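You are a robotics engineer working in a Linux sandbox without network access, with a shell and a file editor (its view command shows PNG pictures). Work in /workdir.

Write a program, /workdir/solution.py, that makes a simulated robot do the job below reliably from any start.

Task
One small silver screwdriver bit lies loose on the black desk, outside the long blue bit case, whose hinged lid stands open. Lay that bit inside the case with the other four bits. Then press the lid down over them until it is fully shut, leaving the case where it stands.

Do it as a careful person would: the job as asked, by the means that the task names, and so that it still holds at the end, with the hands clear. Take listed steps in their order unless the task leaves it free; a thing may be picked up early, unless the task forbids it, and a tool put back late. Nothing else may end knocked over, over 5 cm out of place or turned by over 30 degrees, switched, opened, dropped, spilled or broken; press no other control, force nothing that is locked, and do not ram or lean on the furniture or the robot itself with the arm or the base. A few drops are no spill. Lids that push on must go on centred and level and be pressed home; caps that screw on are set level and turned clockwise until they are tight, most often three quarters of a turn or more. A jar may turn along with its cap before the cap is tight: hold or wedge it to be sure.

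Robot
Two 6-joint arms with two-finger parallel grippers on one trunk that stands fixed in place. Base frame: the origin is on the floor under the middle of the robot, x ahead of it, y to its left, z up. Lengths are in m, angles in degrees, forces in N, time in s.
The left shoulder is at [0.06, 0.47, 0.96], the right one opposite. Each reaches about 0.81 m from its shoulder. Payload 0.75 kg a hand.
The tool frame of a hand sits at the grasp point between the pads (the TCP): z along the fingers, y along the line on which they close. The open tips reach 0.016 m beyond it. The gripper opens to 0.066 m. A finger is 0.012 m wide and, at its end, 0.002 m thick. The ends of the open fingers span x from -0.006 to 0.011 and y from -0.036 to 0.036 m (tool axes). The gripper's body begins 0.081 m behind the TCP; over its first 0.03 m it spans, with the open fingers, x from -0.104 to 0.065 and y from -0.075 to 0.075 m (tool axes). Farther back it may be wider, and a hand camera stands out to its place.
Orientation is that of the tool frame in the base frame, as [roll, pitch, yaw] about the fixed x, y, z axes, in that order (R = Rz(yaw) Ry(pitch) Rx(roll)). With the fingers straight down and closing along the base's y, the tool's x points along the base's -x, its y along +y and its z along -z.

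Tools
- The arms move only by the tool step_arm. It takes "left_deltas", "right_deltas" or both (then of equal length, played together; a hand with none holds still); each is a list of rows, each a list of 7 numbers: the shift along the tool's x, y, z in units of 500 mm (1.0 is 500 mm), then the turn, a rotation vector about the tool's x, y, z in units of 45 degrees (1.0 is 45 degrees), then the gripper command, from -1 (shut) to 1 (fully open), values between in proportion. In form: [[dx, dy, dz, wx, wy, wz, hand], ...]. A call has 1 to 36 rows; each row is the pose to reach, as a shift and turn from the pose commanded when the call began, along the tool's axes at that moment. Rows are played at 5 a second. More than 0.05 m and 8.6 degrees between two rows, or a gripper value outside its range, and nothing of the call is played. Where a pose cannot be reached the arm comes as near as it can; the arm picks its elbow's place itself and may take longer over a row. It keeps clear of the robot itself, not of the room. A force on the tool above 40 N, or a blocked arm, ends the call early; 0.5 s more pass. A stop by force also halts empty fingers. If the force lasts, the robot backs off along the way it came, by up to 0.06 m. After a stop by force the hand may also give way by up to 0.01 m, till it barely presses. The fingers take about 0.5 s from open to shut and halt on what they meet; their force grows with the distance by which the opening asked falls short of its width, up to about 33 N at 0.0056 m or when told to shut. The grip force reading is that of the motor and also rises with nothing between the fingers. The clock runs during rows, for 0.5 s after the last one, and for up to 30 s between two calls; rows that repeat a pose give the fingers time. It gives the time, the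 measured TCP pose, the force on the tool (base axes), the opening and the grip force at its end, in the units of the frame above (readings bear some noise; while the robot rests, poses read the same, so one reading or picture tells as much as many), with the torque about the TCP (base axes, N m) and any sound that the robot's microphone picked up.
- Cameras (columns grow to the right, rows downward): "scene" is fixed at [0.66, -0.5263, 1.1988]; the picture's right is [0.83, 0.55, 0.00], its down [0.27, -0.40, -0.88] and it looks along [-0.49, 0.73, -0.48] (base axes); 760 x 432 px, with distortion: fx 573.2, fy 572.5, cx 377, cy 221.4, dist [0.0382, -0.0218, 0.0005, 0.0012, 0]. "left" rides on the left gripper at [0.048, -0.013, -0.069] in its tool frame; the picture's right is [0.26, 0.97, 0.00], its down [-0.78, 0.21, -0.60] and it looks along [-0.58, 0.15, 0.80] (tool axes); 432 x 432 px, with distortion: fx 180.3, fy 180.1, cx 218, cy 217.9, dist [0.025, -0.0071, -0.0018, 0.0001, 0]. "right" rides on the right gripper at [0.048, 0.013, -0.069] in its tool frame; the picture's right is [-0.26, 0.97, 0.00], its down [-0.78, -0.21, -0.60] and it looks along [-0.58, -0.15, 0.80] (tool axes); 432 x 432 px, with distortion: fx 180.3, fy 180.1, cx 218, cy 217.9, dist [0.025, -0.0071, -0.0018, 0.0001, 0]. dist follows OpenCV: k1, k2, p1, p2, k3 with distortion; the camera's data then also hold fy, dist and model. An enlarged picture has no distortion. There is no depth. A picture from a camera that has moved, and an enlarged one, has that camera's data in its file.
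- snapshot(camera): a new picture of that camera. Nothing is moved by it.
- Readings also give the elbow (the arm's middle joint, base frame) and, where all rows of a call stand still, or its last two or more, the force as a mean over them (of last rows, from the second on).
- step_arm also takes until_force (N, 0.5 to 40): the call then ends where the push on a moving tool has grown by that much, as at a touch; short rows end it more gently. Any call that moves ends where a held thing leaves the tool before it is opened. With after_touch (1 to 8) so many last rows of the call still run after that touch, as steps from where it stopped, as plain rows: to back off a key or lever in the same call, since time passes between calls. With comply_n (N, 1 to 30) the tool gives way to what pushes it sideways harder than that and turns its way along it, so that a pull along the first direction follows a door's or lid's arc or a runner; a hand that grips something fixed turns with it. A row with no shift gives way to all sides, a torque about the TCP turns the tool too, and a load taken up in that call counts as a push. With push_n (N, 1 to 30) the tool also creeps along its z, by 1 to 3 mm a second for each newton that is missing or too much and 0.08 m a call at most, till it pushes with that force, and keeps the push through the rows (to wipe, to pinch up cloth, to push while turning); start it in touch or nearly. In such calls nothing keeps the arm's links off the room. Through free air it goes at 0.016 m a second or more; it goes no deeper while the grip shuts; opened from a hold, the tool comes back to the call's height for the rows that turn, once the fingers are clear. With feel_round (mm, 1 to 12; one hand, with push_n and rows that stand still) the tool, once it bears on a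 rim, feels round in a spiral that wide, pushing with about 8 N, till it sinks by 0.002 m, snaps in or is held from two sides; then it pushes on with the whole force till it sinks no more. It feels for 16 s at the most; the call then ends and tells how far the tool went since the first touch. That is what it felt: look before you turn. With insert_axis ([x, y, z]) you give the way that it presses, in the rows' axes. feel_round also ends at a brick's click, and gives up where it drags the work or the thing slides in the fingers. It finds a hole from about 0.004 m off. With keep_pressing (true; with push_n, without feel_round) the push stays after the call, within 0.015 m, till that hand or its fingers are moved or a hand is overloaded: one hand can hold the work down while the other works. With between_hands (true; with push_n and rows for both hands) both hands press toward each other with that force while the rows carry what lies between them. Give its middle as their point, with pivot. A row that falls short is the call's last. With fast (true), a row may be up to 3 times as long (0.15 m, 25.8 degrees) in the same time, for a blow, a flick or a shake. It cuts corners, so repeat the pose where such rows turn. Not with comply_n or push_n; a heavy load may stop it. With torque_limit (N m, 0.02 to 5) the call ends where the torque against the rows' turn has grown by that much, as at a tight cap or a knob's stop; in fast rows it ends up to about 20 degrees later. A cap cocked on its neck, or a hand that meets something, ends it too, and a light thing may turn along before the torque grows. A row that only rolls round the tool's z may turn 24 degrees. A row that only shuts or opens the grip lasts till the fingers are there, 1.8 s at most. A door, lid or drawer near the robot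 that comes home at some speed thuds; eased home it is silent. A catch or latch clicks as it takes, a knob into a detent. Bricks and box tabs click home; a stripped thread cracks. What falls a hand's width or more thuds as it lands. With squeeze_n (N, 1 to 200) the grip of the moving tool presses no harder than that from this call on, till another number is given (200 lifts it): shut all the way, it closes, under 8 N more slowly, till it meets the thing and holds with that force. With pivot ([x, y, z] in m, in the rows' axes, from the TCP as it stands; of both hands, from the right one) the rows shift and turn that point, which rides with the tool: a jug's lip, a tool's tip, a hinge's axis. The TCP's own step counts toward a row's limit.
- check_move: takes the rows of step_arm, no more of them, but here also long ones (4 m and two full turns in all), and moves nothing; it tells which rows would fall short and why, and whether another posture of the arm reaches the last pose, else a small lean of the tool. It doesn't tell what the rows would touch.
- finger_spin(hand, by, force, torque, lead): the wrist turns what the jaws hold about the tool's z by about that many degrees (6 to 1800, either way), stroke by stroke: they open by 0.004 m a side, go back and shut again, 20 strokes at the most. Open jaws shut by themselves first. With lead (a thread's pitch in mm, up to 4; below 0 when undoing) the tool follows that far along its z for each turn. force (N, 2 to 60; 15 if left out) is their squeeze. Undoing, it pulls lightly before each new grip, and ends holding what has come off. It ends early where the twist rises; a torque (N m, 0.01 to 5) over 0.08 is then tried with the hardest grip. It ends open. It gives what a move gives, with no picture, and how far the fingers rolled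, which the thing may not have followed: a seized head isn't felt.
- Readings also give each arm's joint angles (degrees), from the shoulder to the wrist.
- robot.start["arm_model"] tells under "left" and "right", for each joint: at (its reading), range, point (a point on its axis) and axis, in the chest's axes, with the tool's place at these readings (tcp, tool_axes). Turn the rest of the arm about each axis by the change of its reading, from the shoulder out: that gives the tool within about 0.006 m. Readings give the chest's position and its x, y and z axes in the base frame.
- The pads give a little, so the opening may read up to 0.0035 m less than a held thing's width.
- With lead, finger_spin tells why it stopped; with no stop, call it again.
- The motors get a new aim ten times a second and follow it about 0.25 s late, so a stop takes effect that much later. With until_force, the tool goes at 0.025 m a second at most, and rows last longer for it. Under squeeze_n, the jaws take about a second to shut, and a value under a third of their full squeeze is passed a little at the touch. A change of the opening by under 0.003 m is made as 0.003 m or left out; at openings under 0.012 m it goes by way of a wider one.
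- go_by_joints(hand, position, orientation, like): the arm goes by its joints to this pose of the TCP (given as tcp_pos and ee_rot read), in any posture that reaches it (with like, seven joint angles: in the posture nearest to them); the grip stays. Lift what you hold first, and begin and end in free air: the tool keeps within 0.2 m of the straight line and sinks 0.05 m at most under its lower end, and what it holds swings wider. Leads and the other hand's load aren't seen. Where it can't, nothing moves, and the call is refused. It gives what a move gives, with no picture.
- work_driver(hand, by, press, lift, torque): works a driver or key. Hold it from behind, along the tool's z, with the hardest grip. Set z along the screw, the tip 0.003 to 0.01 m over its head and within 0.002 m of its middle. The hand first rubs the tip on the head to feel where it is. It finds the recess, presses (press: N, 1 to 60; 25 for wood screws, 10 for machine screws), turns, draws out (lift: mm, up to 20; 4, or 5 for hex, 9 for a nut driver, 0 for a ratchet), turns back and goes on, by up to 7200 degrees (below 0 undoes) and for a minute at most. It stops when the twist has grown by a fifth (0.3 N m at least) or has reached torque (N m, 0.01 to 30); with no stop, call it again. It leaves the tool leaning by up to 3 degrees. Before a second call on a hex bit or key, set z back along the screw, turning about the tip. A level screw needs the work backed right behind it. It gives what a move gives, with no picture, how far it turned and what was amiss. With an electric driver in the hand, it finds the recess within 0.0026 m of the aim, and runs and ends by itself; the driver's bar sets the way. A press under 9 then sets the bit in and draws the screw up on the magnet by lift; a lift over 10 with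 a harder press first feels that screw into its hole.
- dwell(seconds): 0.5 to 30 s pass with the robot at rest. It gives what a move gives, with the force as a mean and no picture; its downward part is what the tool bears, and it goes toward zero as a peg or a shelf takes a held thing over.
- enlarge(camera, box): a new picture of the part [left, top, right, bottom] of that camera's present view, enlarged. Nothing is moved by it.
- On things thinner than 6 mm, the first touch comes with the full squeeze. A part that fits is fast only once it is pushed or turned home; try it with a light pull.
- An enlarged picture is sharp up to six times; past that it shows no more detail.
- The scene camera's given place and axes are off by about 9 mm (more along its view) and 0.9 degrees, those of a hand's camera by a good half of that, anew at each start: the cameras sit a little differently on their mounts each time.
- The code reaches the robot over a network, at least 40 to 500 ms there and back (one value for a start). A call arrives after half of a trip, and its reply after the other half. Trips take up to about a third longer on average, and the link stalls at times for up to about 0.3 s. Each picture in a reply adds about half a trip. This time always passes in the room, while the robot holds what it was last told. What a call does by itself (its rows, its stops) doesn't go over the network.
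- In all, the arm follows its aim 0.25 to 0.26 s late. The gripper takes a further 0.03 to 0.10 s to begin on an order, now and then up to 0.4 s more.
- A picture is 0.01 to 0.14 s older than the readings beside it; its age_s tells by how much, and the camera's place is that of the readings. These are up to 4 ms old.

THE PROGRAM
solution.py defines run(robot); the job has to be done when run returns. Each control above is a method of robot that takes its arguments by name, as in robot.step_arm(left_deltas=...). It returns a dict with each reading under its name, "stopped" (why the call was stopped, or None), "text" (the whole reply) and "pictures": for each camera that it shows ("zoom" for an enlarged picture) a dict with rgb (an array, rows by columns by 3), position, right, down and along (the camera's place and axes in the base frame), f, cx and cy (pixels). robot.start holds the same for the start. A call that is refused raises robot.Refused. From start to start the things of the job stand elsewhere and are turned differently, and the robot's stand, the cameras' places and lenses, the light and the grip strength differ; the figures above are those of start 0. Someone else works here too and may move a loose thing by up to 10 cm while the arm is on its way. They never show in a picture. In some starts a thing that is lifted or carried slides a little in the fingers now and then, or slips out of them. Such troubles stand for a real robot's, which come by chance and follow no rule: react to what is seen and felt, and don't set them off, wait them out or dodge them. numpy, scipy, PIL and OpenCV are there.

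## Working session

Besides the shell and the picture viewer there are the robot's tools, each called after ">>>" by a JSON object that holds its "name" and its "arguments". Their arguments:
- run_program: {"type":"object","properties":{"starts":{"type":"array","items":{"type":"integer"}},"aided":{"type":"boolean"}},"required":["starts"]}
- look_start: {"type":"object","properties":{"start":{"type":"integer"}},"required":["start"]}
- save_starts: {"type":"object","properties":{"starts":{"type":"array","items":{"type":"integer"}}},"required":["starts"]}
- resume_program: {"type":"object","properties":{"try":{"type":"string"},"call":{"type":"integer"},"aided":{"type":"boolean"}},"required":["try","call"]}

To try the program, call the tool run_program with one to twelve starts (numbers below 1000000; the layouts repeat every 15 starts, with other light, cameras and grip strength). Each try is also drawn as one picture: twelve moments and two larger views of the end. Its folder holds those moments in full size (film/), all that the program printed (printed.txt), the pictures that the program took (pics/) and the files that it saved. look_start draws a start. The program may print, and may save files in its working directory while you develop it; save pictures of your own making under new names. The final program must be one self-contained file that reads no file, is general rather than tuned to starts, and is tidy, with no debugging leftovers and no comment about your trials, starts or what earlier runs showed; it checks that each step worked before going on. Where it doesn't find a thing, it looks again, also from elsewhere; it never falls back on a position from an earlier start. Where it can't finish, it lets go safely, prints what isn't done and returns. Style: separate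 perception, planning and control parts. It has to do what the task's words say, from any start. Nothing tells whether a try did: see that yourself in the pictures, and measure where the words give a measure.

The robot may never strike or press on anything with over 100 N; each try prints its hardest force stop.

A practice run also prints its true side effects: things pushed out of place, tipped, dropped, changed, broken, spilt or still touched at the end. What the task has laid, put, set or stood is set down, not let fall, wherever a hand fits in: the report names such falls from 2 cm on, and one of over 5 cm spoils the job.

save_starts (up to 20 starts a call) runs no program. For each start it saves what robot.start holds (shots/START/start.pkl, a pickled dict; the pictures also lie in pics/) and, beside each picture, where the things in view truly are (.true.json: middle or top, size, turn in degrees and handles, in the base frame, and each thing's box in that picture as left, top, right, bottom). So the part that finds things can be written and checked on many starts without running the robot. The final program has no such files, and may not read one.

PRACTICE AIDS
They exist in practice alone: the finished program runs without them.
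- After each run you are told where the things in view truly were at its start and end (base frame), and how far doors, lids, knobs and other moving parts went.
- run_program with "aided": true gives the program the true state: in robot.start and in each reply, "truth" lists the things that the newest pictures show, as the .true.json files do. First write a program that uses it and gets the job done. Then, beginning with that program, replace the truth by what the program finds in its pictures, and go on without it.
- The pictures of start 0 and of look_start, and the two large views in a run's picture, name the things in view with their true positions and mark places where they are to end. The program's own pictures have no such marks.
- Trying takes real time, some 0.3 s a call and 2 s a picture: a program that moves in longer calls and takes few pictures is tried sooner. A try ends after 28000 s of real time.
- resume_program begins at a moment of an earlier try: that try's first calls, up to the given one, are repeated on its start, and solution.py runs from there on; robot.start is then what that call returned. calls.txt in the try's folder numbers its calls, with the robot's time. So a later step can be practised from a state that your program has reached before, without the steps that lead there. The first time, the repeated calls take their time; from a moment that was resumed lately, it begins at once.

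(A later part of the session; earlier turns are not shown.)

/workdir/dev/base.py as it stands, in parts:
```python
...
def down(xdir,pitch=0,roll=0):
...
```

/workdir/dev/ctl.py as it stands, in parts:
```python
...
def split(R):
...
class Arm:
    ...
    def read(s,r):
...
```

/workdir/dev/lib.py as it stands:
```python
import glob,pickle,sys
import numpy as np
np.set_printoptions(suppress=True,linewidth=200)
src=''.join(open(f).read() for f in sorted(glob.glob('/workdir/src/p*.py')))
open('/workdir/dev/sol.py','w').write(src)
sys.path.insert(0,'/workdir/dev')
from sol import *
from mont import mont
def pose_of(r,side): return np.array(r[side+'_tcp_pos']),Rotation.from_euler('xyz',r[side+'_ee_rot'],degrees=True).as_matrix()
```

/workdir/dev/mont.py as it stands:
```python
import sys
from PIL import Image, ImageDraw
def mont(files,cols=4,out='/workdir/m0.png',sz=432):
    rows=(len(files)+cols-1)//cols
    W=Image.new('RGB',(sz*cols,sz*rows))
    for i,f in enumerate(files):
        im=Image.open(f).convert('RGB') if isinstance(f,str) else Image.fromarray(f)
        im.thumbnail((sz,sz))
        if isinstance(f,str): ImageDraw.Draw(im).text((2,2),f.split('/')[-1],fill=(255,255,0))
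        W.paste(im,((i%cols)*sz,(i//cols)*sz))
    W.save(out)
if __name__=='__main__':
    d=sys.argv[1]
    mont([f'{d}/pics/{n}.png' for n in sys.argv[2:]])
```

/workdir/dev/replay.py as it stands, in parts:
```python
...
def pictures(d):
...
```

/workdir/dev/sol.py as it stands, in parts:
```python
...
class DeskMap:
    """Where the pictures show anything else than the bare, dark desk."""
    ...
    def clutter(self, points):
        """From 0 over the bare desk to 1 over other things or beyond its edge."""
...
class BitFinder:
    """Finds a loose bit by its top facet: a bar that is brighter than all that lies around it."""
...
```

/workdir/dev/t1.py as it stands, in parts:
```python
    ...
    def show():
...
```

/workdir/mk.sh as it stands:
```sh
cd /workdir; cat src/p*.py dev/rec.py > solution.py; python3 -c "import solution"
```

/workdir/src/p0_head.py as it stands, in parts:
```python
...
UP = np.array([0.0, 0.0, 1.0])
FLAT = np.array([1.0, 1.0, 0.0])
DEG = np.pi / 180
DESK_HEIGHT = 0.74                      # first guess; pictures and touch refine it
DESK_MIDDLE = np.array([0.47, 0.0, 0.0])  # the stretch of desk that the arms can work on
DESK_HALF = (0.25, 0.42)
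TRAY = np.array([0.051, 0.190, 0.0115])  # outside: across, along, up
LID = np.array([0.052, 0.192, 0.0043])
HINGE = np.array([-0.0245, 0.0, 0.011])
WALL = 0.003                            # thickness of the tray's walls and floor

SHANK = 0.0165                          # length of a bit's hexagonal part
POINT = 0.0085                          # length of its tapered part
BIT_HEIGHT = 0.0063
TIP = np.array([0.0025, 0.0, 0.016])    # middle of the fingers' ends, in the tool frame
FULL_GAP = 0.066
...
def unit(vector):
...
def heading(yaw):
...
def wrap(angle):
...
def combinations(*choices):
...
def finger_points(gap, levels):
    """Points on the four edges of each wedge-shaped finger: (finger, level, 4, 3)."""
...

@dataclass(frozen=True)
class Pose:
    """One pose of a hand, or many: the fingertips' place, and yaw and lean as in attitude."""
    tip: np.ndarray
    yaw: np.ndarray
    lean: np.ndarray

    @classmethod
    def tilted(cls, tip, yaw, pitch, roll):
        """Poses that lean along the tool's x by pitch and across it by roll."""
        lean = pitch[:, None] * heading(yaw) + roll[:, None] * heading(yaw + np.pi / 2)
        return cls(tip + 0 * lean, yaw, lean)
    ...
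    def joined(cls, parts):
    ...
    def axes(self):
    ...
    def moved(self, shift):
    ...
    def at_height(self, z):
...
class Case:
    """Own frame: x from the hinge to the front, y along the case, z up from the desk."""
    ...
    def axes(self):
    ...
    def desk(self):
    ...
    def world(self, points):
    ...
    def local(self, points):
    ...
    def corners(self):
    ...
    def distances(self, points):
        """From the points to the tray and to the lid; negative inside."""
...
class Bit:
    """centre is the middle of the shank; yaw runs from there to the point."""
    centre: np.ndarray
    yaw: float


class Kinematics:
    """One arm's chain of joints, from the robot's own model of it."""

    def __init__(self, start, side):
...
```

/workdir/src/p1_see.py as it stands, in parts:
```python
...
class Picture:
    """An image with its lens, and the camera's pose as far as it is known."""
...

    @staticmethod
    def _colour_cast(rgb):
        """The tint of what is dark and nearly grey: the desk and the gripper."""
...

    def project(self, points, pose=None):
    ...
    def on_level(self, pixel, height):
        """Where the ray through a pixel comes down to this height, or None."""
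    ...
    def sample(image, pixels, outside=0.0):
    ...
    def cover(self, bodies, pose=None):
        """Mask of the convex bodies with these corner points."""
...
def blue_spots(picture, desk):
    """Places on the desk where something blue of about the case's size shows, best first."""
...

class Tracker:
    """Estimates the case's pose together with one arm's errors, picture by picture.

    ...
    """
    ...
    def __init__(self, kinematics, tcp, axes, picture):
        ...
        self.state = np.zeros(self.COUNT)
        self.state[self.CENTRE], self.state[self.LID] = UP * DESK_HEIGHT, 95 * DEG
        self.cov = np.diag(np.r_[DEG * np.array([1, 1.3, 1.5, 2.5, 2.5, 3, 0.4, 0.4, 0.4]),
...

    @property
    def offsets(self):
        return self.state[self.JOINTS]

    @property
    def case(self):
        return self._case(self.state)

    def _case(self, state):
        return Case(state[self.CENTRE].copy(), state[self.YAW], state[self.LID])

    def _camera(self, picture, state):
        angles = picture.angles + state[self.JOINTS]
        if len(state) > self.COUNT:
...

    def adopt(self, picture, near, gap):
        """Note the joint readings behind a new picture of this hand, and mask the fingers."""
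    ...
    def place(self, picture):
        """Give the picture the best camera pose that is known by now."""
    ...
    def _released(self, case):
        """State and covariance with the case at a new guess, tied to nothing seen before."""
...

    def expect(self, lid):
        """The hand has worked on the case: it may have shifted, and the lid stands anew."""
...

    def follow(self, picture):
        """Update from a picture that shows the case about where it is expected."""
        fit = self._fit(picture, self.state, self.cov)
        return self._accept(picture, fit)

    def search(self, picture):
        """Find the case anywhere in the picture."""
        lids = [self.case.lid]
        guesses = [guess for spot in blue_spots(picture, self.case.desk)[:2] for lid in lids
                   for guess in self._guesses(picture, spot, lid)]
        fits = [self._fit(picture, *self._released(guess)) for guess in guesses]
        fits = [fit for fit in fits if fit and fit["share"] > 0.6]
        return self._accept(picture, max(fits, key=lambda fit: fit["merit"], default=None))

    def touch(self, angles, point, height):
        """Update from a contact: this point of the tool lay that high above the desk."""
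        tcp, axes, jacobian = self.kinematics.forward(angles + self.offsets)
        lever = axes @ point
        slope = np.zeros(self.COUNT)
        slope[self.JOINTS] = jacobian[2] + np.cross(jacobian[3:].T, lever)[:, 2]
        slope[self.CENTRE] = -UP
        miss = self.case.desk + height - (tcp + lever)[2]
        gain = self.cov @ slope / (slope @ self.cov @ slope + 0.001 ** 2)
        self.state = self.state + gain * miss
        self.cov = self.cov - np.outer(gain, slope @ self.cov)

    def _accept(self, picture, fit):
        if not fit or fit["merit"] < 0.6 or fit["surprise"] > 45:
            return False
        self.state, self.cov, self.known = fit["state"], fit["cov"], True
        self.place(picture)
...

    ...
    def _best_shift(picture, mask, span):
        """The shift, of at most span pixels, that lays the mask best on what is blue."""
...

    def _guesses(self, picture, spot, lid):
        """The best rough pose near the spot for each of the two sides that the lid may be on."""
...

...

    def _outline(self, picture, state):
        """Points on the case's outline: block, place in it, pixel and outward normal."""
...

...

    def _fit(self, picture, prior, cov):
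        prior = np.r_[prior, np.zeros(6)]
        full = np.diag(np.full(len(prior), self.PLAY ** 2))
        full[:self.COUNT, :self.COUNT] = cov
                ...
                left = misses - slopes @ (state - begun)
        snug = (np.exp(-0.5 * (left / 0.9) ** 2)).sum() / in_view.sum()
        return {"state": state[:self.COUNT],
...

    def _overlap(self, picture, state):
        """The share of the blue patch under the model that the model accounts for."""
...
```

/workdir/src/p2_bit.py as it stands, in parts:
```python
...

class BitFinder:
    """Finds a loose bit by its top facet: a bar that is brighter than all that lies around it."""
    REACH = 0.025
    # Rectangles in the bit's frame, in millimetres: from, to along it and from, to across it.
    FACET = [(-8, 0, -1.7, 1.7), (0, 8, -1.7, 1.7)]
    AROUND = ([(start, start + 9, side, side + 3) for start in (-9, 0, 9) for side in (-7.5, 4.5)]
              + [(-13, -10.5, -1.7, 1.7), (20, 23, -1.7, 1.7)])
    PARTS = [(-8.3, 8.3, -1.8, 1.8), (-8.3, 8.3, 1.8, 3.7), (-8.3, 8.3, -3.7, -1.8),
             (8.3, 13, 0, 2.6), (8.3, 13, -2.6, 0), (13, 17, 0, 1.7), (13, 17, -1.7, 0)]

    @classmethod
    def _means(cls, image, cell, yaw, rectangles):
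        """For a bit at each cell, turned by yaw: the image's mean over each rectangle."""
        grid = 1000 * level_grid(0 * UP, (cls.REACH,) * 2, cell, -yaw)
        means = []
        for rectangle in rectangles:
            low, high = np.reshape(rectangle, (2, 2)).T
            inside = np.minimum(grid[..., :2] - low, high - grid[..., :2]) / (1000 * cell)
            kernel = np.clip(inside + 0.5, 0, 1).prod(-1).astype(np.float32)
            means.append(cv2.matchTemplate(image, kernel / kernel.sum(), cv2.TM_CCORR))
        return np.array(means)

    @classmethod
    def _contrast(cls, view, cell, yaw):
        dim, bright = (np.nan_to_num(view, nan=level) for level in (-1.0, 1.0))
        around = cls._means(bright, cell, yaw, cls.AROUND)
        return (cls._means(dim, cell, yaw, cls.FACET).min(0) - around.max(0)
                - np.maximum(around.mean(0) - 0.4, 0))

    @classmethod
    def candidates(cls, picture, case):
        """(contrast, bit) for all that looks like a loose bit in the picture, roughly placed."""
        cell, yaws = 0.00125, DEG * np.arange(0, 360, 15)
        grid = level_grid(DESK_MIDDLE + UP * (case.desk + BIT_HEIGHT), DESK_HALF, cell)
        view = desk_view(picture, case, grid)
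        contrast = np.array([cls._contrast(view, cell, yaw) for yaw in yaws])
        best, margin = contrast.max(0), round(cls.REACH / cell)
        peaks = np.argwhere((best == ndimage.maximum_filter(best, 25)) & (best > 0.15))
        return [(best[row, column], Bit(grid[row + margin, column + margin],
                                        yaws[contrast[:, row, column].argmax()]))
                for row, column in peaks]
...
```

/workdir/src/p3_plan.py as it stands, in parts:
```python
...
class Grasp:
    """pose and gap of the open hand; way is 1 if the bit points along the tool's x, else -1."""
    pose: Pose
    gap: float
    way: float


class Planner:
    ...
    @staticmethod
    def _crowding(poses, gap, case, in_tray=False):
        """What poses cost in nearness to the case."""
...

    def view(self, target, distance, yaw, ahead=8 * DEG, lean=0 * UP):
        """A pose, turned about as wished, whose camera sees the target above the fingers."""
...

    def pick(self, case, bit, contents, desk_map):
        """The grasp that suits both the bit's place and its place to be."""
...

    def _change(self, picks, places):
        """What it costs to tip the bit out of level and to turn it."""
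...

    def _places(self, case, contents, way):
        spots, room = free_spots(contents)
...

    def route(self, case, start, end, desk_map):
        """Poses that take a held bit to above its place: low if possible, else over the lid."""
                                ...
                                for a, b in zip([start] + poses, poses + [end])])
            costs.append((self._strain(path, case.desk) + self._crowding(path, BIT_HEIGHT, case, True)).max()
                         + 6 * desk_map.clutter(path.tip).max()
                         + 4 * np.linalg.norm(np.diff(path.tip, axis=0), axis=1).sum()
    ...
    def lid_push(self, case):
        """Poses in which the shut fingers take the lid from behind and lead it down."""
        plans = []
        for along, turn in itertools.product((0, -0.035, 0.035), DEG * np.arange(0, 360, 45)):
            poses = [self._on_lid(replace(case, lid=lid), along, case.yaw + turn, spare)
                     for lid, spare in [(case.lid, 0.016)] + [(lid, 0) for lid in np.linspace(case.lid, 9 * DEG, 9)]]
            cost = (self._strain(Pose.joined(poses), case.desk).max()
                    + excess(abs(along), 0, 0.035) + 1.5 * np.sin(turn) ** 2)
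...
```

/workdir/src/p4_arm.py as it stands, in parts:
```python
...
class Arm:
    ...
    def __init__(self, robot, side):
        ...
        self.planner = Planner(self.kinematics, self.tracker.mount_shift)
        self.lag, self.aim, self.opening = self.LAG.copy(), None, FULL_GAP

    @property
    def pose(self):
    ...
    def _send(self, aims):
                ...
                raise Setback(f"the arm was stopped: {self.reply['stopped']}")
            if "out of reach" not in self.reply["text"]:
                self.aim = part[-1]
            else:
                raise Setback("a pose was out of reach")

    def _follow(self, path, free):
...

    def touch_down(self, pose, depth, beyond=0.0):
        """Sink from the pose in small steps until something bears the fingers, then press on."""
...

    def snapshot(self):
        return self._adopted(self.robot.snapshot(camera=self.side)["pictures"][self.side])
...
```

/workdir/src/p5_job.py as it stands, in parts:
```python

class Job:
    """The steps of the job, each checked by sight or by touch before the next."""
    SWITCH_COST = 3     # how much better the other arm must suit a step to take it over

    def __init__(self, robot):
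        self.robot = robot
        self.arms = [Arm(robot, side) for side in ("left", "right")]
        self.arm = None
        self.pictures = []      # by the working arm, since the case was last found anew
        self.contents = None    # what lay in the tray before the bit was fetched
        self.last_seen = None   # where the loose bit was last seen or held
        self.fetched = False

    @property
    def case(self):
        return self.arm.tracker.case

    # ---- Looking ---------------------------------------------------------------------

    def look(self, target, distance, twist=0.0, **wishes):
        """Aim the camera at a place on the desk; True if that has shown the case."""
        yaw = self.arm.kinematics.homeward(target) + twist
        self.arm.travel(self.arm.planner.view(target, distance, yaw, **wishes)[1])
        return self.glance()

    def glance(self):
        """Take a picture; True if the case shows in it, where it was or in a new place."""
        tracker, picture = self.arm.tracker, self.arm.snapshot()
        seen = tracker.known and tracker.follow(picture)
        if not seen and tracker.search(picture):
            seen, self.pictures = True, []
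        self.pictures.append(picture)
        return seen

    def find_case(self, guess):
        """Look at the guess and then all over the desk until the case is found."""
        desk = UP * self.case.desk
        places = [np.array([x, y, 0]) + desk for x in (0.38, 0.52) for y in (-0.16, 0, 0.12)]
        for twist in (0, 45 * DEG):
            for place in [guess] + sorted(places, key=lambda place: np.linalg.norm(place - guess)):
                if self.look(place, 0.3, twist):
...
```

```bash
cd /workdir; cp -r src src_008; python3 - <<'E'
import re
def sub(f,a,b):
    s=open(f).read();assert s.count(a)==1,(f,a,s.count(a));open(f,'w').write(s.replace(a,b))
def between(f,a,b,new):
    s=open(f).read();i=s.index(a);j=s.index(b,i) if b else len(s);open(f,'w').write(s[:i]+new+s[j:])
f='src/p0_head.py'
sub(f,'''DESK_MIDDLE = np.array([0.47, 0.0, 0.0])  # the stretch of desk that the arms can work on
DESK_HALF = (0.25, 0.42)
''','''DESK_MIDDLE = np.array([0.43, -0.07, 0.0])  # of the stretch of desk that the arms can work on
DESK_HALF = (0.23, 0.31)
''')
sub(f,'''WALL = 0.003 ''','''OPEN_LID = 95 * DEG                     # first guess
WALL = 0.003 ''')
sub(f,'SHANK = 0.0165 ','SHANK = 0.0170 ')
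sub(f,'''    """centre is the middle of the shank; yaw runs from there to the point."""
    centre: np.ndarray
    yaw: float
''','''    """centre is the middle of the shank; yaw runs from there to the point.

    sure tells, from 0 to 1, how clearly the point was told from the butt.
    """
    centre: np.ndarray
    yaw: float
    sure: float = 0.0
''')
f='src/p1_see.py'
sub(f,'UP * DESK_HEIGHT, 95 * DEG','UP * DESK_HEIGHT, OPEN_LID')
between(f,'    def follow(self, picture):','    def touch(self','''    def follow(self, picture):
        """Update from a picture that shows the case about where it is expected."""
        fit = self._fit(picture, self.state, self.cov)
        if fit:
            self.state, self.cov = fit.state, fit.cov
        return fit is not None

    def misses(self, picture):
        """Whether the case is absent from where the picture ought to show it."""
        self.place(picture)
        expected = picture.cover(self.case.corners()) & ~picture.hidden
        ahead = unit(self.case.corners() - picture.eye) @ picture.axes[:, 2]
        return ahead.min() > 0.2 and expected.sum() > 1500 and picture.is_blue[expected].mean() < 0.6

    def search(self, pictures):
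        """Find the case anew, as the guess that suits all the pictures best."""
        best = Fit(self.state, self.cov, 0.0, 0.0)
        lids = [self.case.lid] if self.known else [self.case.lid, OPEN_LID, 0.0, OPEN_LID / 2]
        for lid, first in itertools.product(dict.fromkeys(lids), range(len(pictures))):
            fits = [self._fit_all(pictures[first:] + pictures[:first], guess)
                    for guess in self._guesses(pictures[first], lid)]
            best = max([best] + fits, key=lambda fit: fit.merit)
            if best.merit > 0.88:
                break
        if best.merit < 0.7 or best.share < 0.6:
            return False
        self.state, self.cov, self.known = best.state, best.cov, True
        return True

''')
between(f,'    def _accept(self','    @staticmethod\n    def _best_shift','')
between(f,'    def _guesses(self','    def _outline(self','''    def _guesses(self, picture, lid):
        """For each blue spot, the best rough pose with the lid on either side."""
        def match(case):
            shift, score = self._best_shift(picture, picture.cover(case.corners()), 50)
            centre = picture.on_level(picture.project(case.centre) + shift, case.desk)
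            return (score, replace(case, centre=centre)) if centre is not None else (-np.inf, case)

        self.place(picture)
        guesses = []
        for spot in blue_spots(picture, self.case.desk)[:2]:
            tried = [match(match(Case(spot, yaw, lid))[1]) for yaw in DEG * np.arange(0, 360, 8)]
            tried = [case for _, case in sorted(tried, key=lambda item: -item[0])]
            guesses += [tried[0], next(case for case in tried if np.cos(case.yaw - tried[0].yaw) < -0.7)]
        return [case for case in guesses if not self.known or np.cos(case.yaw - self.case.yaw) > 0]

    def _fit_all(self, pictures, guess):
        """The guess after all the pictures; one that it doesn't suit has no merit."""
        (state, cov), merit, share = self._released(guess), 0.0, 0.0
        for picture in pictures:
            fit = self._fit(picture, state, cov)
            if fit:
                state, cov, merit, share = fit.state, fit.cov, merit + fit.merit, max(share, fit.share)
        return Fit(state, cov, merit / len(pictures), share)

''')
sub(f,'''    def _fit(self, picture, prior, cov):
''','''    def _fit(self, picture, prior, cov):
        """The estimate that lays the outline on the picture's edges, or None if none does."""
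''')
between(f,'        snug = (np.exp','    def _overlap','''        snug = np.exp(-0.5 * (left / 0.9) ** 2).sum() / in_view.sum()
        fit = Fit(state[:self.COUNT], np.linalg.inv(info)[:self.COUNT, :self.COUNT],
                  snug * self._overlap(picture, state), in_view.mean())
        surprise = (state - prior) @ stiffness @ (state - prior)
        return fit if fit.merit > 0.6 and fit.share > 0.2 and surprise < 45 else None

''')
sub(f,'''class Tracker:
''','''@dataclass(frozen=True)
class Fit:
    """A Tracker's estimate, how well it suits the pictures, and how much of the case they show."""
    state: np.ndarray
    cov: np.ndarray
    merit: float
    share: float


class Tracker:
''')
f='src/p2_bit.py'
between(f,'class BitFinder:',None,'''class BitFinder:
    """Finds a loose bit by its top facet: an even bar, brighter than all that lies around it."""
    REACH = 0.025
    # Rectangles in the bit's frame, in millimetres: from, to along it and from, to across it.
    FACET = [(-7.6, 7.6, -1.4, 1.4)]
    AROUND = ([(start, start + 9, side, side + 3) for start in (-9, 0, 9) for side in (-7.5, 4.5)]
              + [(-12.3, -9.8, -1.7, 1.7), (20, 23, -1.7, 1.7)])

    @classmethod
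    def candidates(cls, picture, case):
        """(contrast, bit) for all that looks like a loose bit in the picture, roughly placed."""
        yaws = DEG * np.arange(0, 360, 15)
        centres, contrast, _ = cls._match(picture, case, DESK_MIDDLE, DESK_HALF, 0.00125, yaws)
        best = contrast.max(0)
        peaks = np.argwhere((best == ndimage.maximum_filter(best, 17)) & (best > 0.22))
        return [(best[row, column], Bit(centres[row, column], yaws[contrast[:, row, column].argmax()]))
                for row, column in peaks if cls._on_bare_desk(picture, case, centres[row, column])]

    @classmethod
    def measure(cls, picture, case, near, radius):
        """The bit that lies within the radius, exactly placed, or None."""
        yaws = DEG * np.arange(0, 360, 5)
        centres, contrast, uneven = cls._match(picture, case, near, (radius + cls.REACH,) * 2, 0.0005, yaws)
        likely = contrast > max(0.33, 0.4 * contrast.max())
        if not likely.any():
            return None
        score = np.where(likely, contrast - 4 * uneven, -np.inf)
        index, row, column = np.unravel_index(score.argmax(), score.shape)
        centre, yaw = centres[row, column], yaws[index]
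        if not cls._on_bare_desk(picture, case, centre):
            return None
        ahead, behind = (cls._point_shows(picture, centre, yaw + turn) for turn in (0, np.pi))
        return Bit(centre, yaw + np.pi * (behind > ahead), min(1.0, abs(ahead - behind) / 0.2))

    @classmethod
    def _match(cls, picture, case, middle, half, cell, yaws):
        """The places tried, and for each yaw and place the facet's contrast and unevenness."""
        grid = level_grid(middle * FLAT + UP * (case.desk + BIT_HEIGHT), half, cell)
        view = desk_view(picture, case, grid)
        dim, bright = (np.nan_to_num(view, nan=level) for level in (-1.0, 1.0))
        contrast, uneven = [], []
        for yaw in yaws:
            around = cls._means(bright, cell, yaw, cls.AROUND)
            facet, square = (cls._means(image, cell, yaw, cls.FACET)[0] for image in (dim, dim ** 2))
            uneven.append(np.sqrt(np.maximum(square - facet ** 2, 0)))
            contrast.append(facet - uneven[-1] - around.max(0) - np.maximum(around.mean(0) - 0.4, 0))
        margin = round(cls.REACH / cell)
        return grid[margin:-margin, margin:-margin], np.array(contrast), np.array(uneven)

    @classmethod
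    def _means(cls, image, cell, yaw, rectangles):
        """For a bit at each cell, turned by yaw: the image's mean over each rectangle."""
        grid = 1000 * level_grid(0 * UP, (cls.REACH,) * 2, cell, -yaw)
        means = []
        for rectangle in rectangles:
            low, high = np.reshape(rectangle, (2, 2)).T
            inside = np.minimum(grid[..., :2] - low, high - grid[..., :2]) / (1000 * cell)
            kernel = np.clip(inside + 0.5, 0, 1).prod(-1).astype(np.float32)
            means.append(cv2.matchTemplate(image, kernel / kernel.sum(), cv2.TM_CCORR))
        return np.array(means)

    @staticmethod
    def _on_bare_desk(picture, case, centre):
        """Whether the surroundings are smooth and not blue, unlike keys or the case's inside."""
        grid = level_grid(centre, (0.022, 0.022), 0.001)
        rough = np.hypot(*np.gradient(cv2.GaussianBlur(desk_view(picture, case, grid), (0, 0), 1)))
        blueness = picture.sample(picture.blue / (picture.grey + 8), picture.project(grid))
        rough = rough[~np.isnan(rough)]
        return len(rough) > 100 and np.median(rough) < 0.06 and np.median(blueness) < 0.3

    @staticmethod
    def _point_shows(picture, centre, yaw):
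        """How far the place of the point's outer half differs from the desk on both sides."""
        pixels = picture.project(level_grid(centre + 0.0145 * heading(yaw), (0.001, 0.006), 0.0005, yaw))
        grey = picture.sample(picture.grey, pixels) + 8
        return sum(np.minimum(abs(layer[9:-9] - (layer[:3] + layer[-3:]).mean(0) / 2), 0.4).mean()
                   for layer in (np.log(grey), 1.5 * picture.sample(picture.blue, pixels) / grey))
''')
E
cd dev; cat > h1.py <<'E'
# batch search on the first three pictures of each arm
from lib import *
import time
for d in [d for a in sys.argv[1:] for d in sorted(glob.glob('/workdir/runs/'+a))]:
    L=pickle.load(open(d+'/log.pkl','rb'));st=L[0][2];P={};tr=None
    for i,(n,kw,r,tag) in enumerate(L):
        for x in r.get('truth') or []:
            if x['name']=='blue bit case' and tr is None: tr=x
        if n=='snapshot' and tag: P.setdefault(tag[0],[]).append((r,tag))
    for side,ps in P.items():
        t=Tracker(Kinematics(st,side),*pose_of(st,side),Picture(st['pictures'][side]));pics=[]
        for r,tag in ps[:3]:
            p=Picture(list(r['pictures'].values())[0]);t.adopt(p,tag[4],tag[5]);pics.append(p)
        s=''
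        for k in range(3):
            for g in t._guesses(pics[k],OPEN_LID):
                f=t._fit_all(pics[k:]+pics[:k],g);s+=' %s%.2f'%('+' if np.cos(f.state[15]-tr['yaw']*DEG)>0 else '-',f.merit)
        t0=time.time();ok=t.search(pics);c=t.case
        print(d[-11:],side[0],s,ok,'%.1fs'%(time.time()-t0),((c.centre-[*tr['centre'][:2],0.741])*1000).round(0),'%.1f %.1f'%(wrap(c.yaw-tr['yaw']*DEG)/DEG,c.lid/DEG))
E
export OMP_NUM_THREADS=1; time python3 h1.py '006*' '007*' '008*'
```

```text
/006_start0 r  +0.97 -0.00 +0.74 -0.23 +0.97 -0.25 True 0.9s [ 7. -1. -4.] -0.8 94.2
/006_start5 r  -0.47 +0.96 -0.47 +0.97 +0.96 -0.24 +0.65 -0.23 +0.96 -0.42 True 1.4s [ 5. -6.  2.] -4.2 95.0
/007_start1 l  +0.97 -0.23 +0.97 -0.23 +0.45 -0.23 True 0.7s [-4. -4.  1.] -1.6 94.8
/007_start1 r  +0.91 -0.00 +0.91 -0.00 +0.90 -0.00 True 1.0s [-2.  4.  2.] 0.3 93.7
007_start10 r  +0.96 -0.51 +0.71 -0.24 +0.96 -0.51 True 0.7s [-11.  10.  -4.] 1.8 95.2
/007_start2 r  +0.90 -0.49 +0.69 -0.24 +0.90 -0.48 True 0.8s [-1. -2. -3.] -2.9 94.9
/007_start3 r  +0.95 -0.28 +0.96 -0.24 +0.95 -0.23 True 0.6s [-3.  4. -3.] -1.4 95.1
/007_start4 l  +0.96 -0.25 +0.97 -0.22 +0.97 -0.22 True 0.7s [ 4. 10.  1.] 1.2 95.3
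/007_start9 r  +0.92 -0.22 +0.24 -0.21 +0.93 -0.42 True 0.7s [-10.   4.  -4.] 0.5 92.8
008_start11 r  +0.92 -0.24 +0.49 -0.24 +0.91 -0.25 True 0.7s [-5. -4.  0.] 0.4 93.8
008_start12 l  +0.93 -0.53 +0.96 -0.24 +0.57 -0.24 True 0.7s [ 3. -3.  4.] -1.3 95.3
008_start12 r  +0.96 -0.53 +0.74 -0.23 -0.20 +0.00 +0.96 -0.53 True 0.7s [ 1. -4. -3.] -1.3 94.3
008_start13 l  +0.98 -0.24 +0.98 -0.24 +0.98 -0.24 True 1.0s [0. 0. 1.] 1.5 95.0
008_start14 r  +0.97 -0.44 +0.97 -0.46 +0.97 -0.26 True 0.6s [-5.  4.  4.] -2.1 95.0
/008_start6 r  -0.22 +0.95 +0.95 -0.25 +0.94 -0.26 True 0.6s [ 6.  4. -2.] 0.5 95.2
/008_start7 r  +0.96 -0.24 +0.96 -0.25 +0.96 -0.24 True 0.6s [-14.   7.  -4.] -1.6 95.2
/008_start8 r  +0.98 -0.25 +0.98 -0.24 +0.98 -0.22 True 0.6s [2. 1. 1.] 0.7 94.5
real	0m57.605s
user	0m56.998s
sys	0m0.272s
```

```bash
cd /workdir; cat > dev/ed.py <<'E'
def sub(f,a,b):
    f='/workdir/src/'+f;s=open(f).read();assert s.count(a)==1,(f,a,s.count(a));open(f,'w').write(s.replace(a,b))
def between(f,a,b,new):
    f='/workdir/src/'+f;s=open(f).read();i=s.index(a);j=s.index(b,i) if b else len(s);open(f,'w').write(s[:i]+new+s[j:])
E
cd dev; python3 - <<'E'
from ed import *
f='p3_plan.py'
sub(f,'''    """pose and gap of the open hand; way is 1 if the bit points along the tool's x, else -1."""
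    pose: Pose
    gap: float
    way: float
''','''    """Pose and gap of the open hand, and the bit that it is to take."""
    pose: Pose
    gap: float
    bit: Bit
''')
between(f,'    def pick(self','    def _change(self','''    def pick(self, case, bit, contents, desk_map, viewed=None):
        """The grasp that suits the bit's place, its place to be, and the yaw it was viewed in."""
        plans = []
        pitch, roll = combinations(DEG * np.arange(-35, 36, 5), DEG * np.arange(-20, 21, 5))
        for yaw in (bit.yaw, bit.yaw + np.pi):
            poses = Pose.tilted(bit.centre * FLAT + UP * case.desk, yaw + 0 * pitch, pitch, roll)
            onward, ends = self._places(case, contents, bit, yaw)
            common = (self._strain(poses, case.desk) + excess(abs(roll), 0, 12 * DEG)
                      + (onward + self._change(poses[:, None], ends)).min(1))
            if viewed is not None:
                common += 2 * (np.cos(yaw - viewed) < 0)
            for gap in (0.028, 0.016):
                flanks = poses.carry(finger_points(gap, [0.02, 0.04]).reshape(-1, 3))
                cost = (common + excess(gap, 0.028, 0.02) + 3 * desk_map.clutter(flanks).mean(-1)
                        + self._crowding(poses, gap, case, lifts=(0, 0.02, 0.04)))
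                plans.append((cost.min(), Grasp(poses[cost.argmin()], gap, bit)))
        return min(plans, key=lambda plan: plan[0])

    def place(self, case, contents, grasp):
        """The pose in which the held bit rests on the tray's floor."""
        cost, poses = self._places(case, contents, grasp.bit, grasp.pose.yaw)
        cost = cost + self._change(grasp.pose, poses)
        return cost.min(), poses[cost.argmin()]

''')
between(f,'    def _places(self','    def route(self','''    def _places(self, case, contents, bit, grasp_yaw):
        """Costs and poses for laying down the bit after a grasp with this yaw."""
        spots, room = free_spots(contents)
        spot, forward, turn, pitch, roll = combinations(
            range(3), [0, 0.002, 0.004], DEG * np.arange(0, 360, 30),
            DEG * np.arange(-36, 37, 6), DEG * np.arange(-30, 31, 6))
        middle = case.world(np.column_stack([forward, spots[spot], WALL + 0 * turn]))
        overhang = bit.sure * np.cos(bit.yaw - grasp_yaw) * POINT / 2
        yaw = case.yaw + turn
        poses = Pose.tilted(middle - overhang * heading(yaw), yaw, pitch, roll)
        fingers = case.local(poses.carry(finger_points(RELEASE_GAP, [0.008]).reshape(-1, 3)))
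        half = SHANK / 2 + POINT - abs(overhang)
        width = np.maximum(abs(fingers[..., 0]).max(-1), forward + half * abs(np.cos(turn)))
        cost = (self._strain(poses, case.desk) + 4 * excess(TRAY[0] / 2 - WALL - width, 0.009, 0.004)
                + excess(abs(roll), 0, 25 * DEG) + 1.5 * np.sin(turn) ** 2
                + excess(room[spot], 0.03, 0.02))
        best = np.argsort(cost)[:1500]
        crowding = self._crowding(poses[best], RELEASE_GAP, case, in_tray=True, lifts=(0, 0.02))
        return cost[best] + crowding, poses[best]

''')
between(f,'    def _crowding(','    def view(self','''    def _crowding(poses, gap, case, in_tray=False, lifts=(0,)):
        """What poses cost in nearness to the case, at the worst of these heights above them."""
        fingers = poses.carry(finger_points(gap, np.arange(0, 0.064, 0.005)).reshape(-1, 3))
        body, first = poses.carry(BODY), int(in_tray)
        return np.max([4 * excess(case.distances(fingers + UP * lift)[first:].min((0, -1)), 0.008, 0.003)
                       + 4 * excess(case.distances(body + UP * lift).min((0, -1)), 0.02, 0.01)
                       for lift in lifts], 0)

''')
sub(f,'''            costs.append((self._strain(path, case.desk) + self._crowding(path, BIT_HEIGHT, case, True)).max()
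                         + 6''','''            crowding = self._crowding(path, BIT_HEIGHT, case, in_tray=True)
            costs.append((self._strain(path, case.desk) + crowding).max()
                         + 6''')
sub(f,'''        plans = []
        for along, turn in itertools.product((0, -0.035, 0.035), DEG * np.arange(0, 360, 45)):
            poses = [self._on_lid(replace(case, lid=lid), along, case.yaw + turn, spare)
                     for lid, spare in [(case.lid, 0.016)] + [(lid, 0) for lid in np.linspace(case.lid, 9 * DEG, 9)]]
''','''        plans, lids = [], np.linspace(max(case.lid, 9 * DEG), 9 * DEG, 9)
        for along, turn in itertools.product((0, -0.035, 0.035), DEG * np.arange(0, 360, 45)):
            poses = [self._on_lid(replace(case, lid=lid), along, case.yaw + turn, spare)
                     for lid, spare in [(lids[0], 0.016)] + [(lid, 0) for lid in lids]]
''')
f='p4_arm.py'
sub(f,'''        self.lag, self.aim, self.opening = self.LAG.copy(), None, FULL_GAP
''','''        self.lag, self.aim, self.opening = self.LAG.copy(), None, FULL_GAP
        self.load = np.zeros((0, 3))    # the underside of what is held, in the tool frame
''')
sub(f,'''    @property
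    def holds_bit''','''    @property
    def lowest_point(self):
        """Of the fingers' ends and their load, in the tool frame."""
        points = np.vstack([finger_points(self.gap, [0]).reshape(-1, 3), self.load])
        return points[self.pose.carry(points)[:, 2].argmin()]

    @property
    def clearance(self):
        """How high the lowest point is above the desk."""
        return self.pose.carry(self.lowest_point[None])[0, 2] - self.tracker.case.desk

    @property
    def holds_bit''')
between(f,'    def touch_down(','    def snapshot(','''    def touch_down(self, depth, overrun=0.007):
        """Sink in small steps until something bears the hand and the aim overruns it this far.

        A pressing arm pushes outwards too, which is made up for by aiming homewards.
        """
        step, start = 0.003, self.pose
        homeward, heights = heading(self.kinematics.homeward(start.tip)), [start.tip[2]] * 2
        for level in start.tip[2] - np.arange(step, depth + overrun, step):
            inward = 0.5 * max(heights[-1] - level - 1.5 * step, 0) * homeward
            self._follow(Pose.joined([start.at_height(level).moved(inward)] * 2), False)
            heights.append(self.pose.tip[2])
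            if heights[-3] - heights[-1] < 0.5 * step and heights[-1] - level > overrun:
                return
        raise Setback("the fingers met nothing to rest on")

    def relax(self):
        """Stop pressing, and stay."""
        self._send([self.angles - self.lag.mean(1)] * 2)

    def set_gap(self, gap):
        if gap != self.opening:
            if self.aim is None:
                self._take_hold()
            self.opening, self.load = gap, self.load[:0]
            self._send([self.aim] * 3)

    def grip(self):
        """Shut the fingers, which rest on the desk; True if they hold the bit's shank."""
        angles, point = self.angles, self.lowest_point
        self.relax()
        self.set_gap(0)
        if not 0.0045 < self.gap < 0.009:
            return False
        self.tracker.touch(angles, point, 0.0)
        pose = self.pose
        ends = np.outer([-1, 1], 0.6 * SHANK * heading(pose.yaw)) - UP * self.height
        self.load = TIP + ends @ pose.axes
        return True

    def release(self):
        """Open a little where the hand rests, leaving room for the lower finger to do so."""
        sinks = abs(self.pose.axes[2, 1]) * (RELEASE_GAP - self.gap) / 2
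        self.move(self.pose.moved(UP * (0.0015 + sinks)), free=False)
        self.set_gap(RELEASE_GAP)

    def withdraw(self):
        """Lift the hand clear without taking anything along, and open it for a free view."""
        self.set_gap(max(self.opening, RELEASE_GAP))
        self.rise(SAFE)
        self.set_gap(FULL_GAP)

''')
sub(f,'''            if "out of reach" not in self.reply["text"]:
                self.aim = part[-1]
            else:
                raise Setback("a pose was out of reach")
''','''            if "out of reach" in self.reply["text"]:
                raise Setback("a pose was out of reach")
            self.aim = part[-1]
''')
open('/workdir/src/p5_job.py','w').write('''

class Job:
    """The steps of the job, each checked by sight or by touch before the next."""
    SWITCH_COST = 3     # how much better the other arm must suit a step to take it over

    def __init__(self, robot):
        self.robot = robot
        self.arms = [Arm(robot, side) for side in ("left", "right")]
        self.arm = None
        self.pictures = []      # by the working arm, since it last found the case
        self.contents = []      # what lay in the tray before the bit was fetched
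        self.grasp = None       # the latest one that was tried
        self.last_seen = None   # where the loose bit was last seen or held
        self.misses = []        # where the fingers shut on no bit
        self.laid = None        # where in the tray the bit was let go

    @property
    def case(self):
        return self.arm.tracker.case

    @property
    def other_arm(self):
        return next(arm for arm in self.arms if arm is not self.arm)

    # ---- Looking at the case ---------------------------------------------------------

    def photograph(self, target, distance, twist=0.0):
        yaw = self.arm.kinematics.homeward(target) + twist
        self.arm.travel(self.arm.planner.view(target, distance, yaw)[1])
        return self.arm.snapshot()

    def observe(self, picture):
        """Take in a picture; True if the case shows in it, where it was or in a new place."""
        tracker = self.arm.tracker
        self.pictures.append(picture)
        seen = tracker.follow(picture) or tracker.search([picture])
        if not seen and tracker.misses(picture):
            self.lose_case()
        tracker.place(picture)
        return seen

    def lose_case(self):
        self.arm.tracker.known = False
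        raise Setback("the case is no longer where it was")

    def case_stays(self):
        """Take a picture, which has to show the case; True if that has kept its place."""
        before = self.case
        if not self.observe(self.arm.snapshot()):
            self.lose_case()
        return np.linalg.norm(self.case.corners() - before.corners(), axis=-1).max() < 0.012

    def find_case(self, guess):
        """Look at the guess, then all over the desk; survey what is blue from three sides."""
        tracker = self.arm.tracker
        tracker.known = False
        places = [np.array([x, y, self.case.desk]) for x in (0.38, 0.52) for y in (-0.16, 0, 0.12)]
        places = [guess] + sorted(places, key=lambda place: np.linalg.norm(place - guess))
        for twist, place in itertools.product((0, 30 * DEG), places):
            pictures = [self.photograph(place, 0.3, twist)]
            for spot in blue_spots(pictures[0], self.case.desk)[:1]:
                if np.linalg.norm(spot - place) > 0.07:
                    pictures = [self.photograph(spot, 0.3, twist)]
                pictures += [self.photograph(spot, 0.22, twist + turn) for turn in (60 * DEG, -60 * DEG)]
                if tracker.search(pictures):
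                    self.pictures = pictures
                    return
        raise Setback("the case was not found")

    def regain_case(self):
        if not self.arm.tracker.known:
            self.find_case(self.case.centre)

    def take_up(self, arm, guess):
        """Give the work to this arm, and calibrate it on the case."""
        self.arm = arm
        arm.tracker.lose(guess)
        self.other_arm.make_room()
        arm.come_in()
        self.regain_case()

    def hand_over(self, cost_for):
        """Give the work to the other arm if it suits the next step much better."""
        better = cost_for(self.other_arm) + self.SWITCH_COST < cost_for(self.arm)
        if better:
            self.take_up(self.other_arm, self.case.centre)
        return better

    def tray_views(self):
        """What lies in the tray, as seen from one side after another."""
        for distance, twist, forward in ((0.19, 0, 0), (0.22, 0.6, 0.15), (0.22, -0.6, 0.3), (0.28, 0, 0)):
            case = self.case
            facing = np.cos(case.yaw - self.arm.kinematics.homeward(case.centre)) > 0
            yaw = case.yaw + twist + (0 if facing else np.pi)
            lean = (forward + (0 if facing else 8 * DEG)) * heading(case.yaw)
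            self.arm.travel(self.arm.planner.view(case.centre, distance, yaw, lean=lean)[1])
            self.case_stays()
            contents = tray_contents(self.pictures[-1], self.case)
            if contents is not None:
                yield contents

    def bit_is_in(self):
        """Whether the tray shows a fifth bit, or one where this one was let go."""
        for contents in itertools.islice(self.tray_views(), 3):
            if len(contents) > OTHER_BITS or self.laid is not None and any(
                    abs(cells[:, 1].mean() - self.laid[1]) < 0.012 for cells in contents):
                return True
        return False

    # ---- Looking for the bit ---------------------------------------------------------

    def desk_map(self):
        for picture in self.pictures:
            self.arm.tracker.place(picture)
        return DeskMap(self.pictures, self.case)

    def plan_grasp(self, bit, viewed=None, arm=None):
        return (arm or self.arm).planner.pick(self.case, bit, self.contents, self.desk_map(), viewed)

    def desk_views(self):
        """Batches of pictures: those at hand, then of ever wider rings round the likeliest place."""
        centre = self.last_seen
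        if centre is None:
            centre = self.case.centre
            yield self.pictures[-6:]
        for radius, count, twist in ((0, 1, 0), (0.12, 4, 0), (0.22, 6, 0), (0, 1, 1), (0.12, 4, -1)):
            for yaw in np.pi + np.arange(count) * 2 * np.pi / count:
                target = np.clip((centre + radius * heading(yaw))[:2], *SEARCH_AREA)
                self.observe(self.photograph(np.r_[target, self.case.desk], 0.24, twist))
                yield self.pictures[-1:]

    def find_bit(self):
        """The first bit-like thing in the desk's views that a close look confirms."""
        doubts = list(self.misses)
        for pictures in self.desk_views():
            hints = []
            for picture in pictures:
                self.arm.tracker.place(picture)
                hints += BitFinder.candidates(picture, self.case)
            for _, hint in sorted(hints, key=lambda hint: -hint[0])[:4]:
                if sum(np.linalg.norm((hint.centre - place) * FLAT) < 0.015 for place in doubts) < 2:
                    bit = self.inspect(hint)
                    if bit:
                        return bit
                    doubts += [hint.centre] * 2
        self.last_seen, self.misses = None, []
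        raise Setback("no loose bit was found")

    def inspect(self, bit, yaw=None):
        """Look from close by, turned as for the grasp; the bit, once two sightings agree."""
        target, sightings = bit.centre * FLAT + UP * self.case.desk, [bit]
        yaw = self.plan_grasp(bit)[1].pose.yaw if yaw is None else yaw
        for turn, ahead in ((0, 16 * DEG), (30 * DEG, 2 * DEG), (-30 * DEG, -6 * DEG)):
            cost, pose = self.arm.planner.view(target, 0.18, yaw + turn, ahead)
            if cost > HOPELESS:
                continue
            self.arm.travel(pose)
            self.observe(self.arm.snapshot())
            close_up = self.arm.close_up(self.pictures[-1], target, 0.055)
            found = BitFinder.measure(close_up, self.case, target, 0.022)
            if found:
                if any(found.agrees(other) for other in sightings):
                    self.last_seen = found.centre
                    return found
                sightings.append(found)
        return None

    def choose_grasp(self):
        """Find the bit, and a grasp for it in about the pose from which it was measured."""
        bit = self.find_bit()
        if self.hand_over(lambda arm: self.plan_grasp(bit, arm=arm)[0]):
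            bit = self.inspect(bit)
        for _ in range(3):
            if bit is None:
                raise Setback("the bit is no longer where it was")
            cost, grasp = self.plan_grasp(bit, self.arm.pose.yaw)
            if cost > HOPELESS:
                raise Setback("the bit lies where the fingers cannot take it")
            if np.cos(grasp.pose.yaw - self.arm.pose.yaw) > 0.4:
                break
            bit = self.inspect(bit, grasp.pose.yaw)
        return grasp

    # ---- Acting ----------------------------------------------------------------------

    def pick_up(self, grasp):
        arm, self.grasp, self.laid = self.arm, grasp, None
        arm.travel(grasp.pose.at_height(self.case.desk + SAFE))
        arm.set_gap(grasp.gap)
        arm.settle(grasp.pose.moved(UP * 0.014))
        arm.touch_down(0.03)
        if abs(arm.pose.axes[2, 1]) * (grasp.gap - RELEASE_GAP) > 0.0015:
            arm.relax()
            arm.set_gap(RELEASE_GAP)
            arm.touch_down(0.015)
        if not arm.grip():
            self.misses.append(grasp.bit.centre)
            arm.set_gap(grasp.gap)
            raise Setback("the fingers did not close on the bit's shank")

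    def check_hold(self):
        if not self.arm.holds_bit:
            raise Setback("the bit has slipped out of the fingers")

    def carry(self):
        """Bring the held bit over a gap in the tray; the pose in which to set it down."""
        arm = self.arm
        arm.rise(LOW)
        self.check_hold()
        self.observe(arm.snapshot())
        for _ in range(3):
            cost, place = arm.planner.place(self.case, self.contents, self.grasp)
            if cost > HOPELESS:
                raise Setback("the tray is out of reach")
            arm.move(*arm.planner.route(self.case, arm.pose, place, self.desk_map())[1], speed=0.07)
            self.check_hold()
            if self.case_stays():
                return arm.planner.place(self.case, self.contents, self.grasp)[1]
        raise Setback("the case does not stay in one place")

    def set_down(self, place):
        """Lower the bit to the tray's floor, stepping aside if it meets the rim, and let it go."""
        arm = self.arm
        for shift in (0, 0.005, -0.005):
            arm.settle(place.moved(UP * 0.015 + shift * heading(self.case.yaw)))
            self.check_hold()
            arm.touch_down(0.024)
            arm.tracker.expect(self.case.lid)
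            if arm.clearance < WALL + 0.0045:
                self.laid = self.case.local(arm.pose.tip)
                arm.release()
                return
            arm.rise(LOW)
        self.put_back()
        raise Setback("the bit does not come down to the tray's floor")

    def put_back(self):
        """Return the held bit to where it was taken from."""
        arm = self.arm
        arm.rise(LOW)
        arm.move(*arm.planner.route(self.case, arm.pose, self.grasp.pose, self.desk_map())[1], speed=0.07)
        arm.touch_down(LOW + 0.015)
        arm.release()

    def begin(self):
        spots = [spot for data in self.robot.start["pictures"].values()
                 for spot in blue_spots(Picture(data), DESK_HEIGHT)[:1]]
        guess = np.median(spots, axis=0) if spots else DESK_MIDDLE + UP * DESK_HEIGHT
        self.take_up(min(self.arms, key=lambda arm: np.linalg.norm(arm.kinematics.shoulder - guess)), guess)
        for contents in self.tray_views():
            self.contents = max(self.contents, contents, key=len)
            if len(contents) >= OTHER_BITS:
                break

    def stow_bit(self):
        if not self.arm.holds_bit:
            was_held = len(self.arm.load) > 0
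            if was_held:
                self.last_seen = self.arm.pose.tip
            self.arm.withdraw()
            self.regain_case()
            if self.grasp and self.bit_is_in():
                return
            self.pick_up(self.choose_grasp())
        self.regain_case()
        self.set_down(self.carry())
        self.arm.withdraw()
        if not self.bit_is_in():
            raise Setback("the bit does not show in the tray")

    def shut_lid(self):
        self.arm.withdraw()
        self.regain_case()
        self.hand_over(lambda arm: arm.planner.lid_push(self.case)[0])
        arm = self.arm
        cost, poses = arm.planner.lid_push(self.case)
        if cost > HOPELESS:
            raise Setback("the lid is out of reach")
        arm.travel(poses[0].at_height(self.case.desk + SAFE))
        if not self.case_stays():
            raise Setback("the case does not stay in one place")
        poses = arm.planner.lid_push(self.case)[1]
        arm.set_gap(0)
        arm.settle(poses[0])
        arm.tracker.expect(0.0)
        arm.move(*poses[1:], speed=0.03, free=False)
        arm.touch_down(0.02, overrun=0.013)
        ajar = arm.clearance - HINGE[2] - LID[2]
        arm.rise(SAFE)
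        arm.set_gap(FULL_GAP)
        if not self.observe(self.photograph(self.case.centre, 0.2)):
            self.find_case(self.case.centre)
        if ajar > 0.004 or self.case.lid > 7 * DEG:
            raise Setback("the lid is not fully shut")

    def let_go(self):
        """Set down what the hand holds, and lift it clear."""
        if self.arm.holds_bit:
            self.put_back()
        self.arm.withdraw()

    def attempt(self, step, tries):
        """Run a step until it works; the last setback if it never does."""
        for _ in range(tries):
            try:
                return step()
            except (Setback, self.robot.Refused) as error:
                setback = error
        return setback


def run(robot):
    job = Job(robot)
    nothing = "the bit is not in the case and the lid is not shut"
    for step, tries, undone in ((job.begin, 3, nothing), (job.stow_bit, 9, nothing),
                                (job.shut_lid, 5, "the lid is not shut")):
        setback = job.attempt(step, tries)
        if setback:
            job.attempt(job.let_go, 3)
            print(f"Not done: {undone} ({setback}).")
            return
    print("Done: the bit lies in the case and the lid is shut.")
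''')
sub('p0_head.py','''    sure: float = 0.0
''','''    sure: float = 0.0

    def agrees(self, other):
        """Whether two sightings may well be of the same bit at rest."""
        return (np.linalg.norm((self.centre - other.centre) * FLAT) < 0.014
                and abs(np.cos(self.yaw - other.yaw)) > 0.85)
''')
sub('p0_head.py','''SHANK = 0.0170''','''OTHER_BITS = 4
SHANK = 0.0170''')
sub('p3_plan.py','''
BODY = ''','''SEARCH_AREA = np.array([[0.3, -0.26], [0.56, 0.14]])  # where the camera may be aimed

BODY = ''')
sub('p1_see.py','''    def expect(self''','''    def lose(self, guess):
        """The case has to be found anew, probably near this place."""
        self.known, self.state[self.CENTRE][:2] = False, guess[:2]

    def expect(self''')
E
cat > rec.py <<'E'
import pickle as _pk, sys as _sys, traceback as _tb
_LOG=[]
class _Rec:
    def __init__(s,robot):
        s.robot=robot; s.start=robot.start; s.Refused=robot.Refused; _LOG.append(('start',{},robot.start,None)); s.tag=None
    def __getattr__(s,name):
        def f(**kw):
            r=getattr(s.robot,name)(**kw)
            _LOG.append((name,kw,r,s.tag))
            return r
        return f
def _now():
    return next(r['time'] for n,k,r,t in _LOG[::-1] if 'time' in r)
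def note(*a):
    print('#%d t%.0f'%(len(_LOG)-1,_now()),*a)
np.set_printoptions(precision=4,suppress=True,linewidth=200)
def _spy(owner,name,tell):
    f=getattr(owner,name)
    def g(*a,**k):
        r=f(*a,**k);t=tell(r,*a)
        if t: note(t)
        return r
    setattr(owner,name,g)
def _c(t): c=t.case;return 'yaw %.1f lid %.1f %s'%(wrap(c.yaw)/DEG,c.lid/DEG,c.centre)
def _b(b): return b and '%s yaw %.0f sure %.1f'%(b.centre,wrap(b.yaw)/DEG,b.sure)
_spy(Tracker,'follow',lambda r,t,p:'   follow %s %s'%(r,_c(t)))
_spy(Tracker,'search',lambda r,t,p:'search %d %s %s'%(len(p),r,_c(t)))
_spy(Tracker,'_fit',lambda r,t,*a:r and '      fit %.2f share %.2f'%(r.merit,r.share))
_spy(BitFinder,'candidates',lambda r,*a:'hints '+' '.join('%.2f(%.3f,%.3f,%.0f)'%(q,*b.centre[:2],b.yaw/DEG) for q,b in r))
_spy(BitFinder,'measure',lambda r,*a:'measure %s'%_b(r))
_spy(Job,'choose_grasp',lambda g,j:'grasp %s tw %.0f viewed %.0f lean %s gap %s'%(j.arm.side,j.arm.kinematics.twist(g.pose)/DEG,j.arm.kinematics.twist(j.arm.pose)/DEG,(g.pose.lean[:2]/DEG).round(),g.gap))
_spy(Planner,'pick',lambda r,*a:'   pick cost %.1f'%r[0])
_spy(Planner,'place',lambda r,p,c,*a:'   place cost %.1f at %s turn %.0f'%(r[0],c.local(r[1].tip),wrap(r[1].yaw-c.yaw)/DEG))
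_spy(Planner,'route',lambda r,*a:'   route cost %.1f %d'%(r[0],len(r[1])))
_spy(Arm,'touch_down',lambda r,a,*k:'touch clear %.1f local %s F %s'%(a.clearance*1000,(a.tracker.case.local(a.pose.tip)*1000).round(1),a.reply[a.side+'_ft_force']))
_spy(Arm,'grip',lambda r,a:'grip %s %.4f h %.1f'%(r,a.gap,a.height*1000))
_tc=tray_contents
def tray_contents(p,c):
    r=_tc(p,c);note('contents',r and [((x.mean(0)[:2]*1000).round().tolist(),len(x)) for x in r]);return r
def _init(s,*a): Exception.__init__(s,*a);note('SETBACK',*a)
Setback.__init__=_init
_move0=Arm.move
def _move1(self,*poses,**kw):
    try: _move0(self,*poses,**kw)
    finally:
        p=self.pose
        note('      move',self.side[0],len(poses),poses[-1].tip,'tw %.0f lean %.0f'%(self.kinematics.twist(p)/DEG,np.linalg.norm(p.lean)/DEG),'err',((p.tip-poses[-1].tip)*1000).round(1),'F',self.reply[self.side+'_ft_force'],self.gap)
Arm.move=_move1
_adopt0=Arm._adopted
def _adopt1(self,data):
    p=_adopt0(self,data);_LOG[-1]=_LOG[-1][:3]+((self.side,self.tracker.state.copy(),self.tracker.cov.copy(),self.tracker.known,p.angles,self.gap),)
    return p
Arm._adopted=_adopt1
def _wrap(inner):
    def run(robot):
        out=_sys.stdout;_sys.stdout=open('out.txt','w')
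        try: inner(_Rec(robot))
        except Exception:
            _tb.print_exc(file=_sys.stdout);out.write(_tb.format_exc()[-600:])
        finally:
            _sys.stdout.close();_sys.stdout=out
            _pk.dump(_LOG,open('log.pkl','wb'))
            t=open('out.txt').read();print(t.count('SETBACK'),'setbacks;',t.strip().split('\n')[-1][-160:])
    return run
run=_wrap(run)
E
cd ..; sh mk.sh; python3 - <<'E'
import pickle,glob,collections,re
c=collections.Counter()
for d in glob.glob('/workdir/runs/00[78]*'):
    for n,k,r,t in pickle.load(open(d+'/log.pkl','rb')):
        for l in r.get('text','').split('\n'):
            if re.search('sound|click|thud|heard',l): c[l[:120]]+=1
print(c)
E
```

```text
Counter({'heard: thud': 7, 'heard: click': 1})
```

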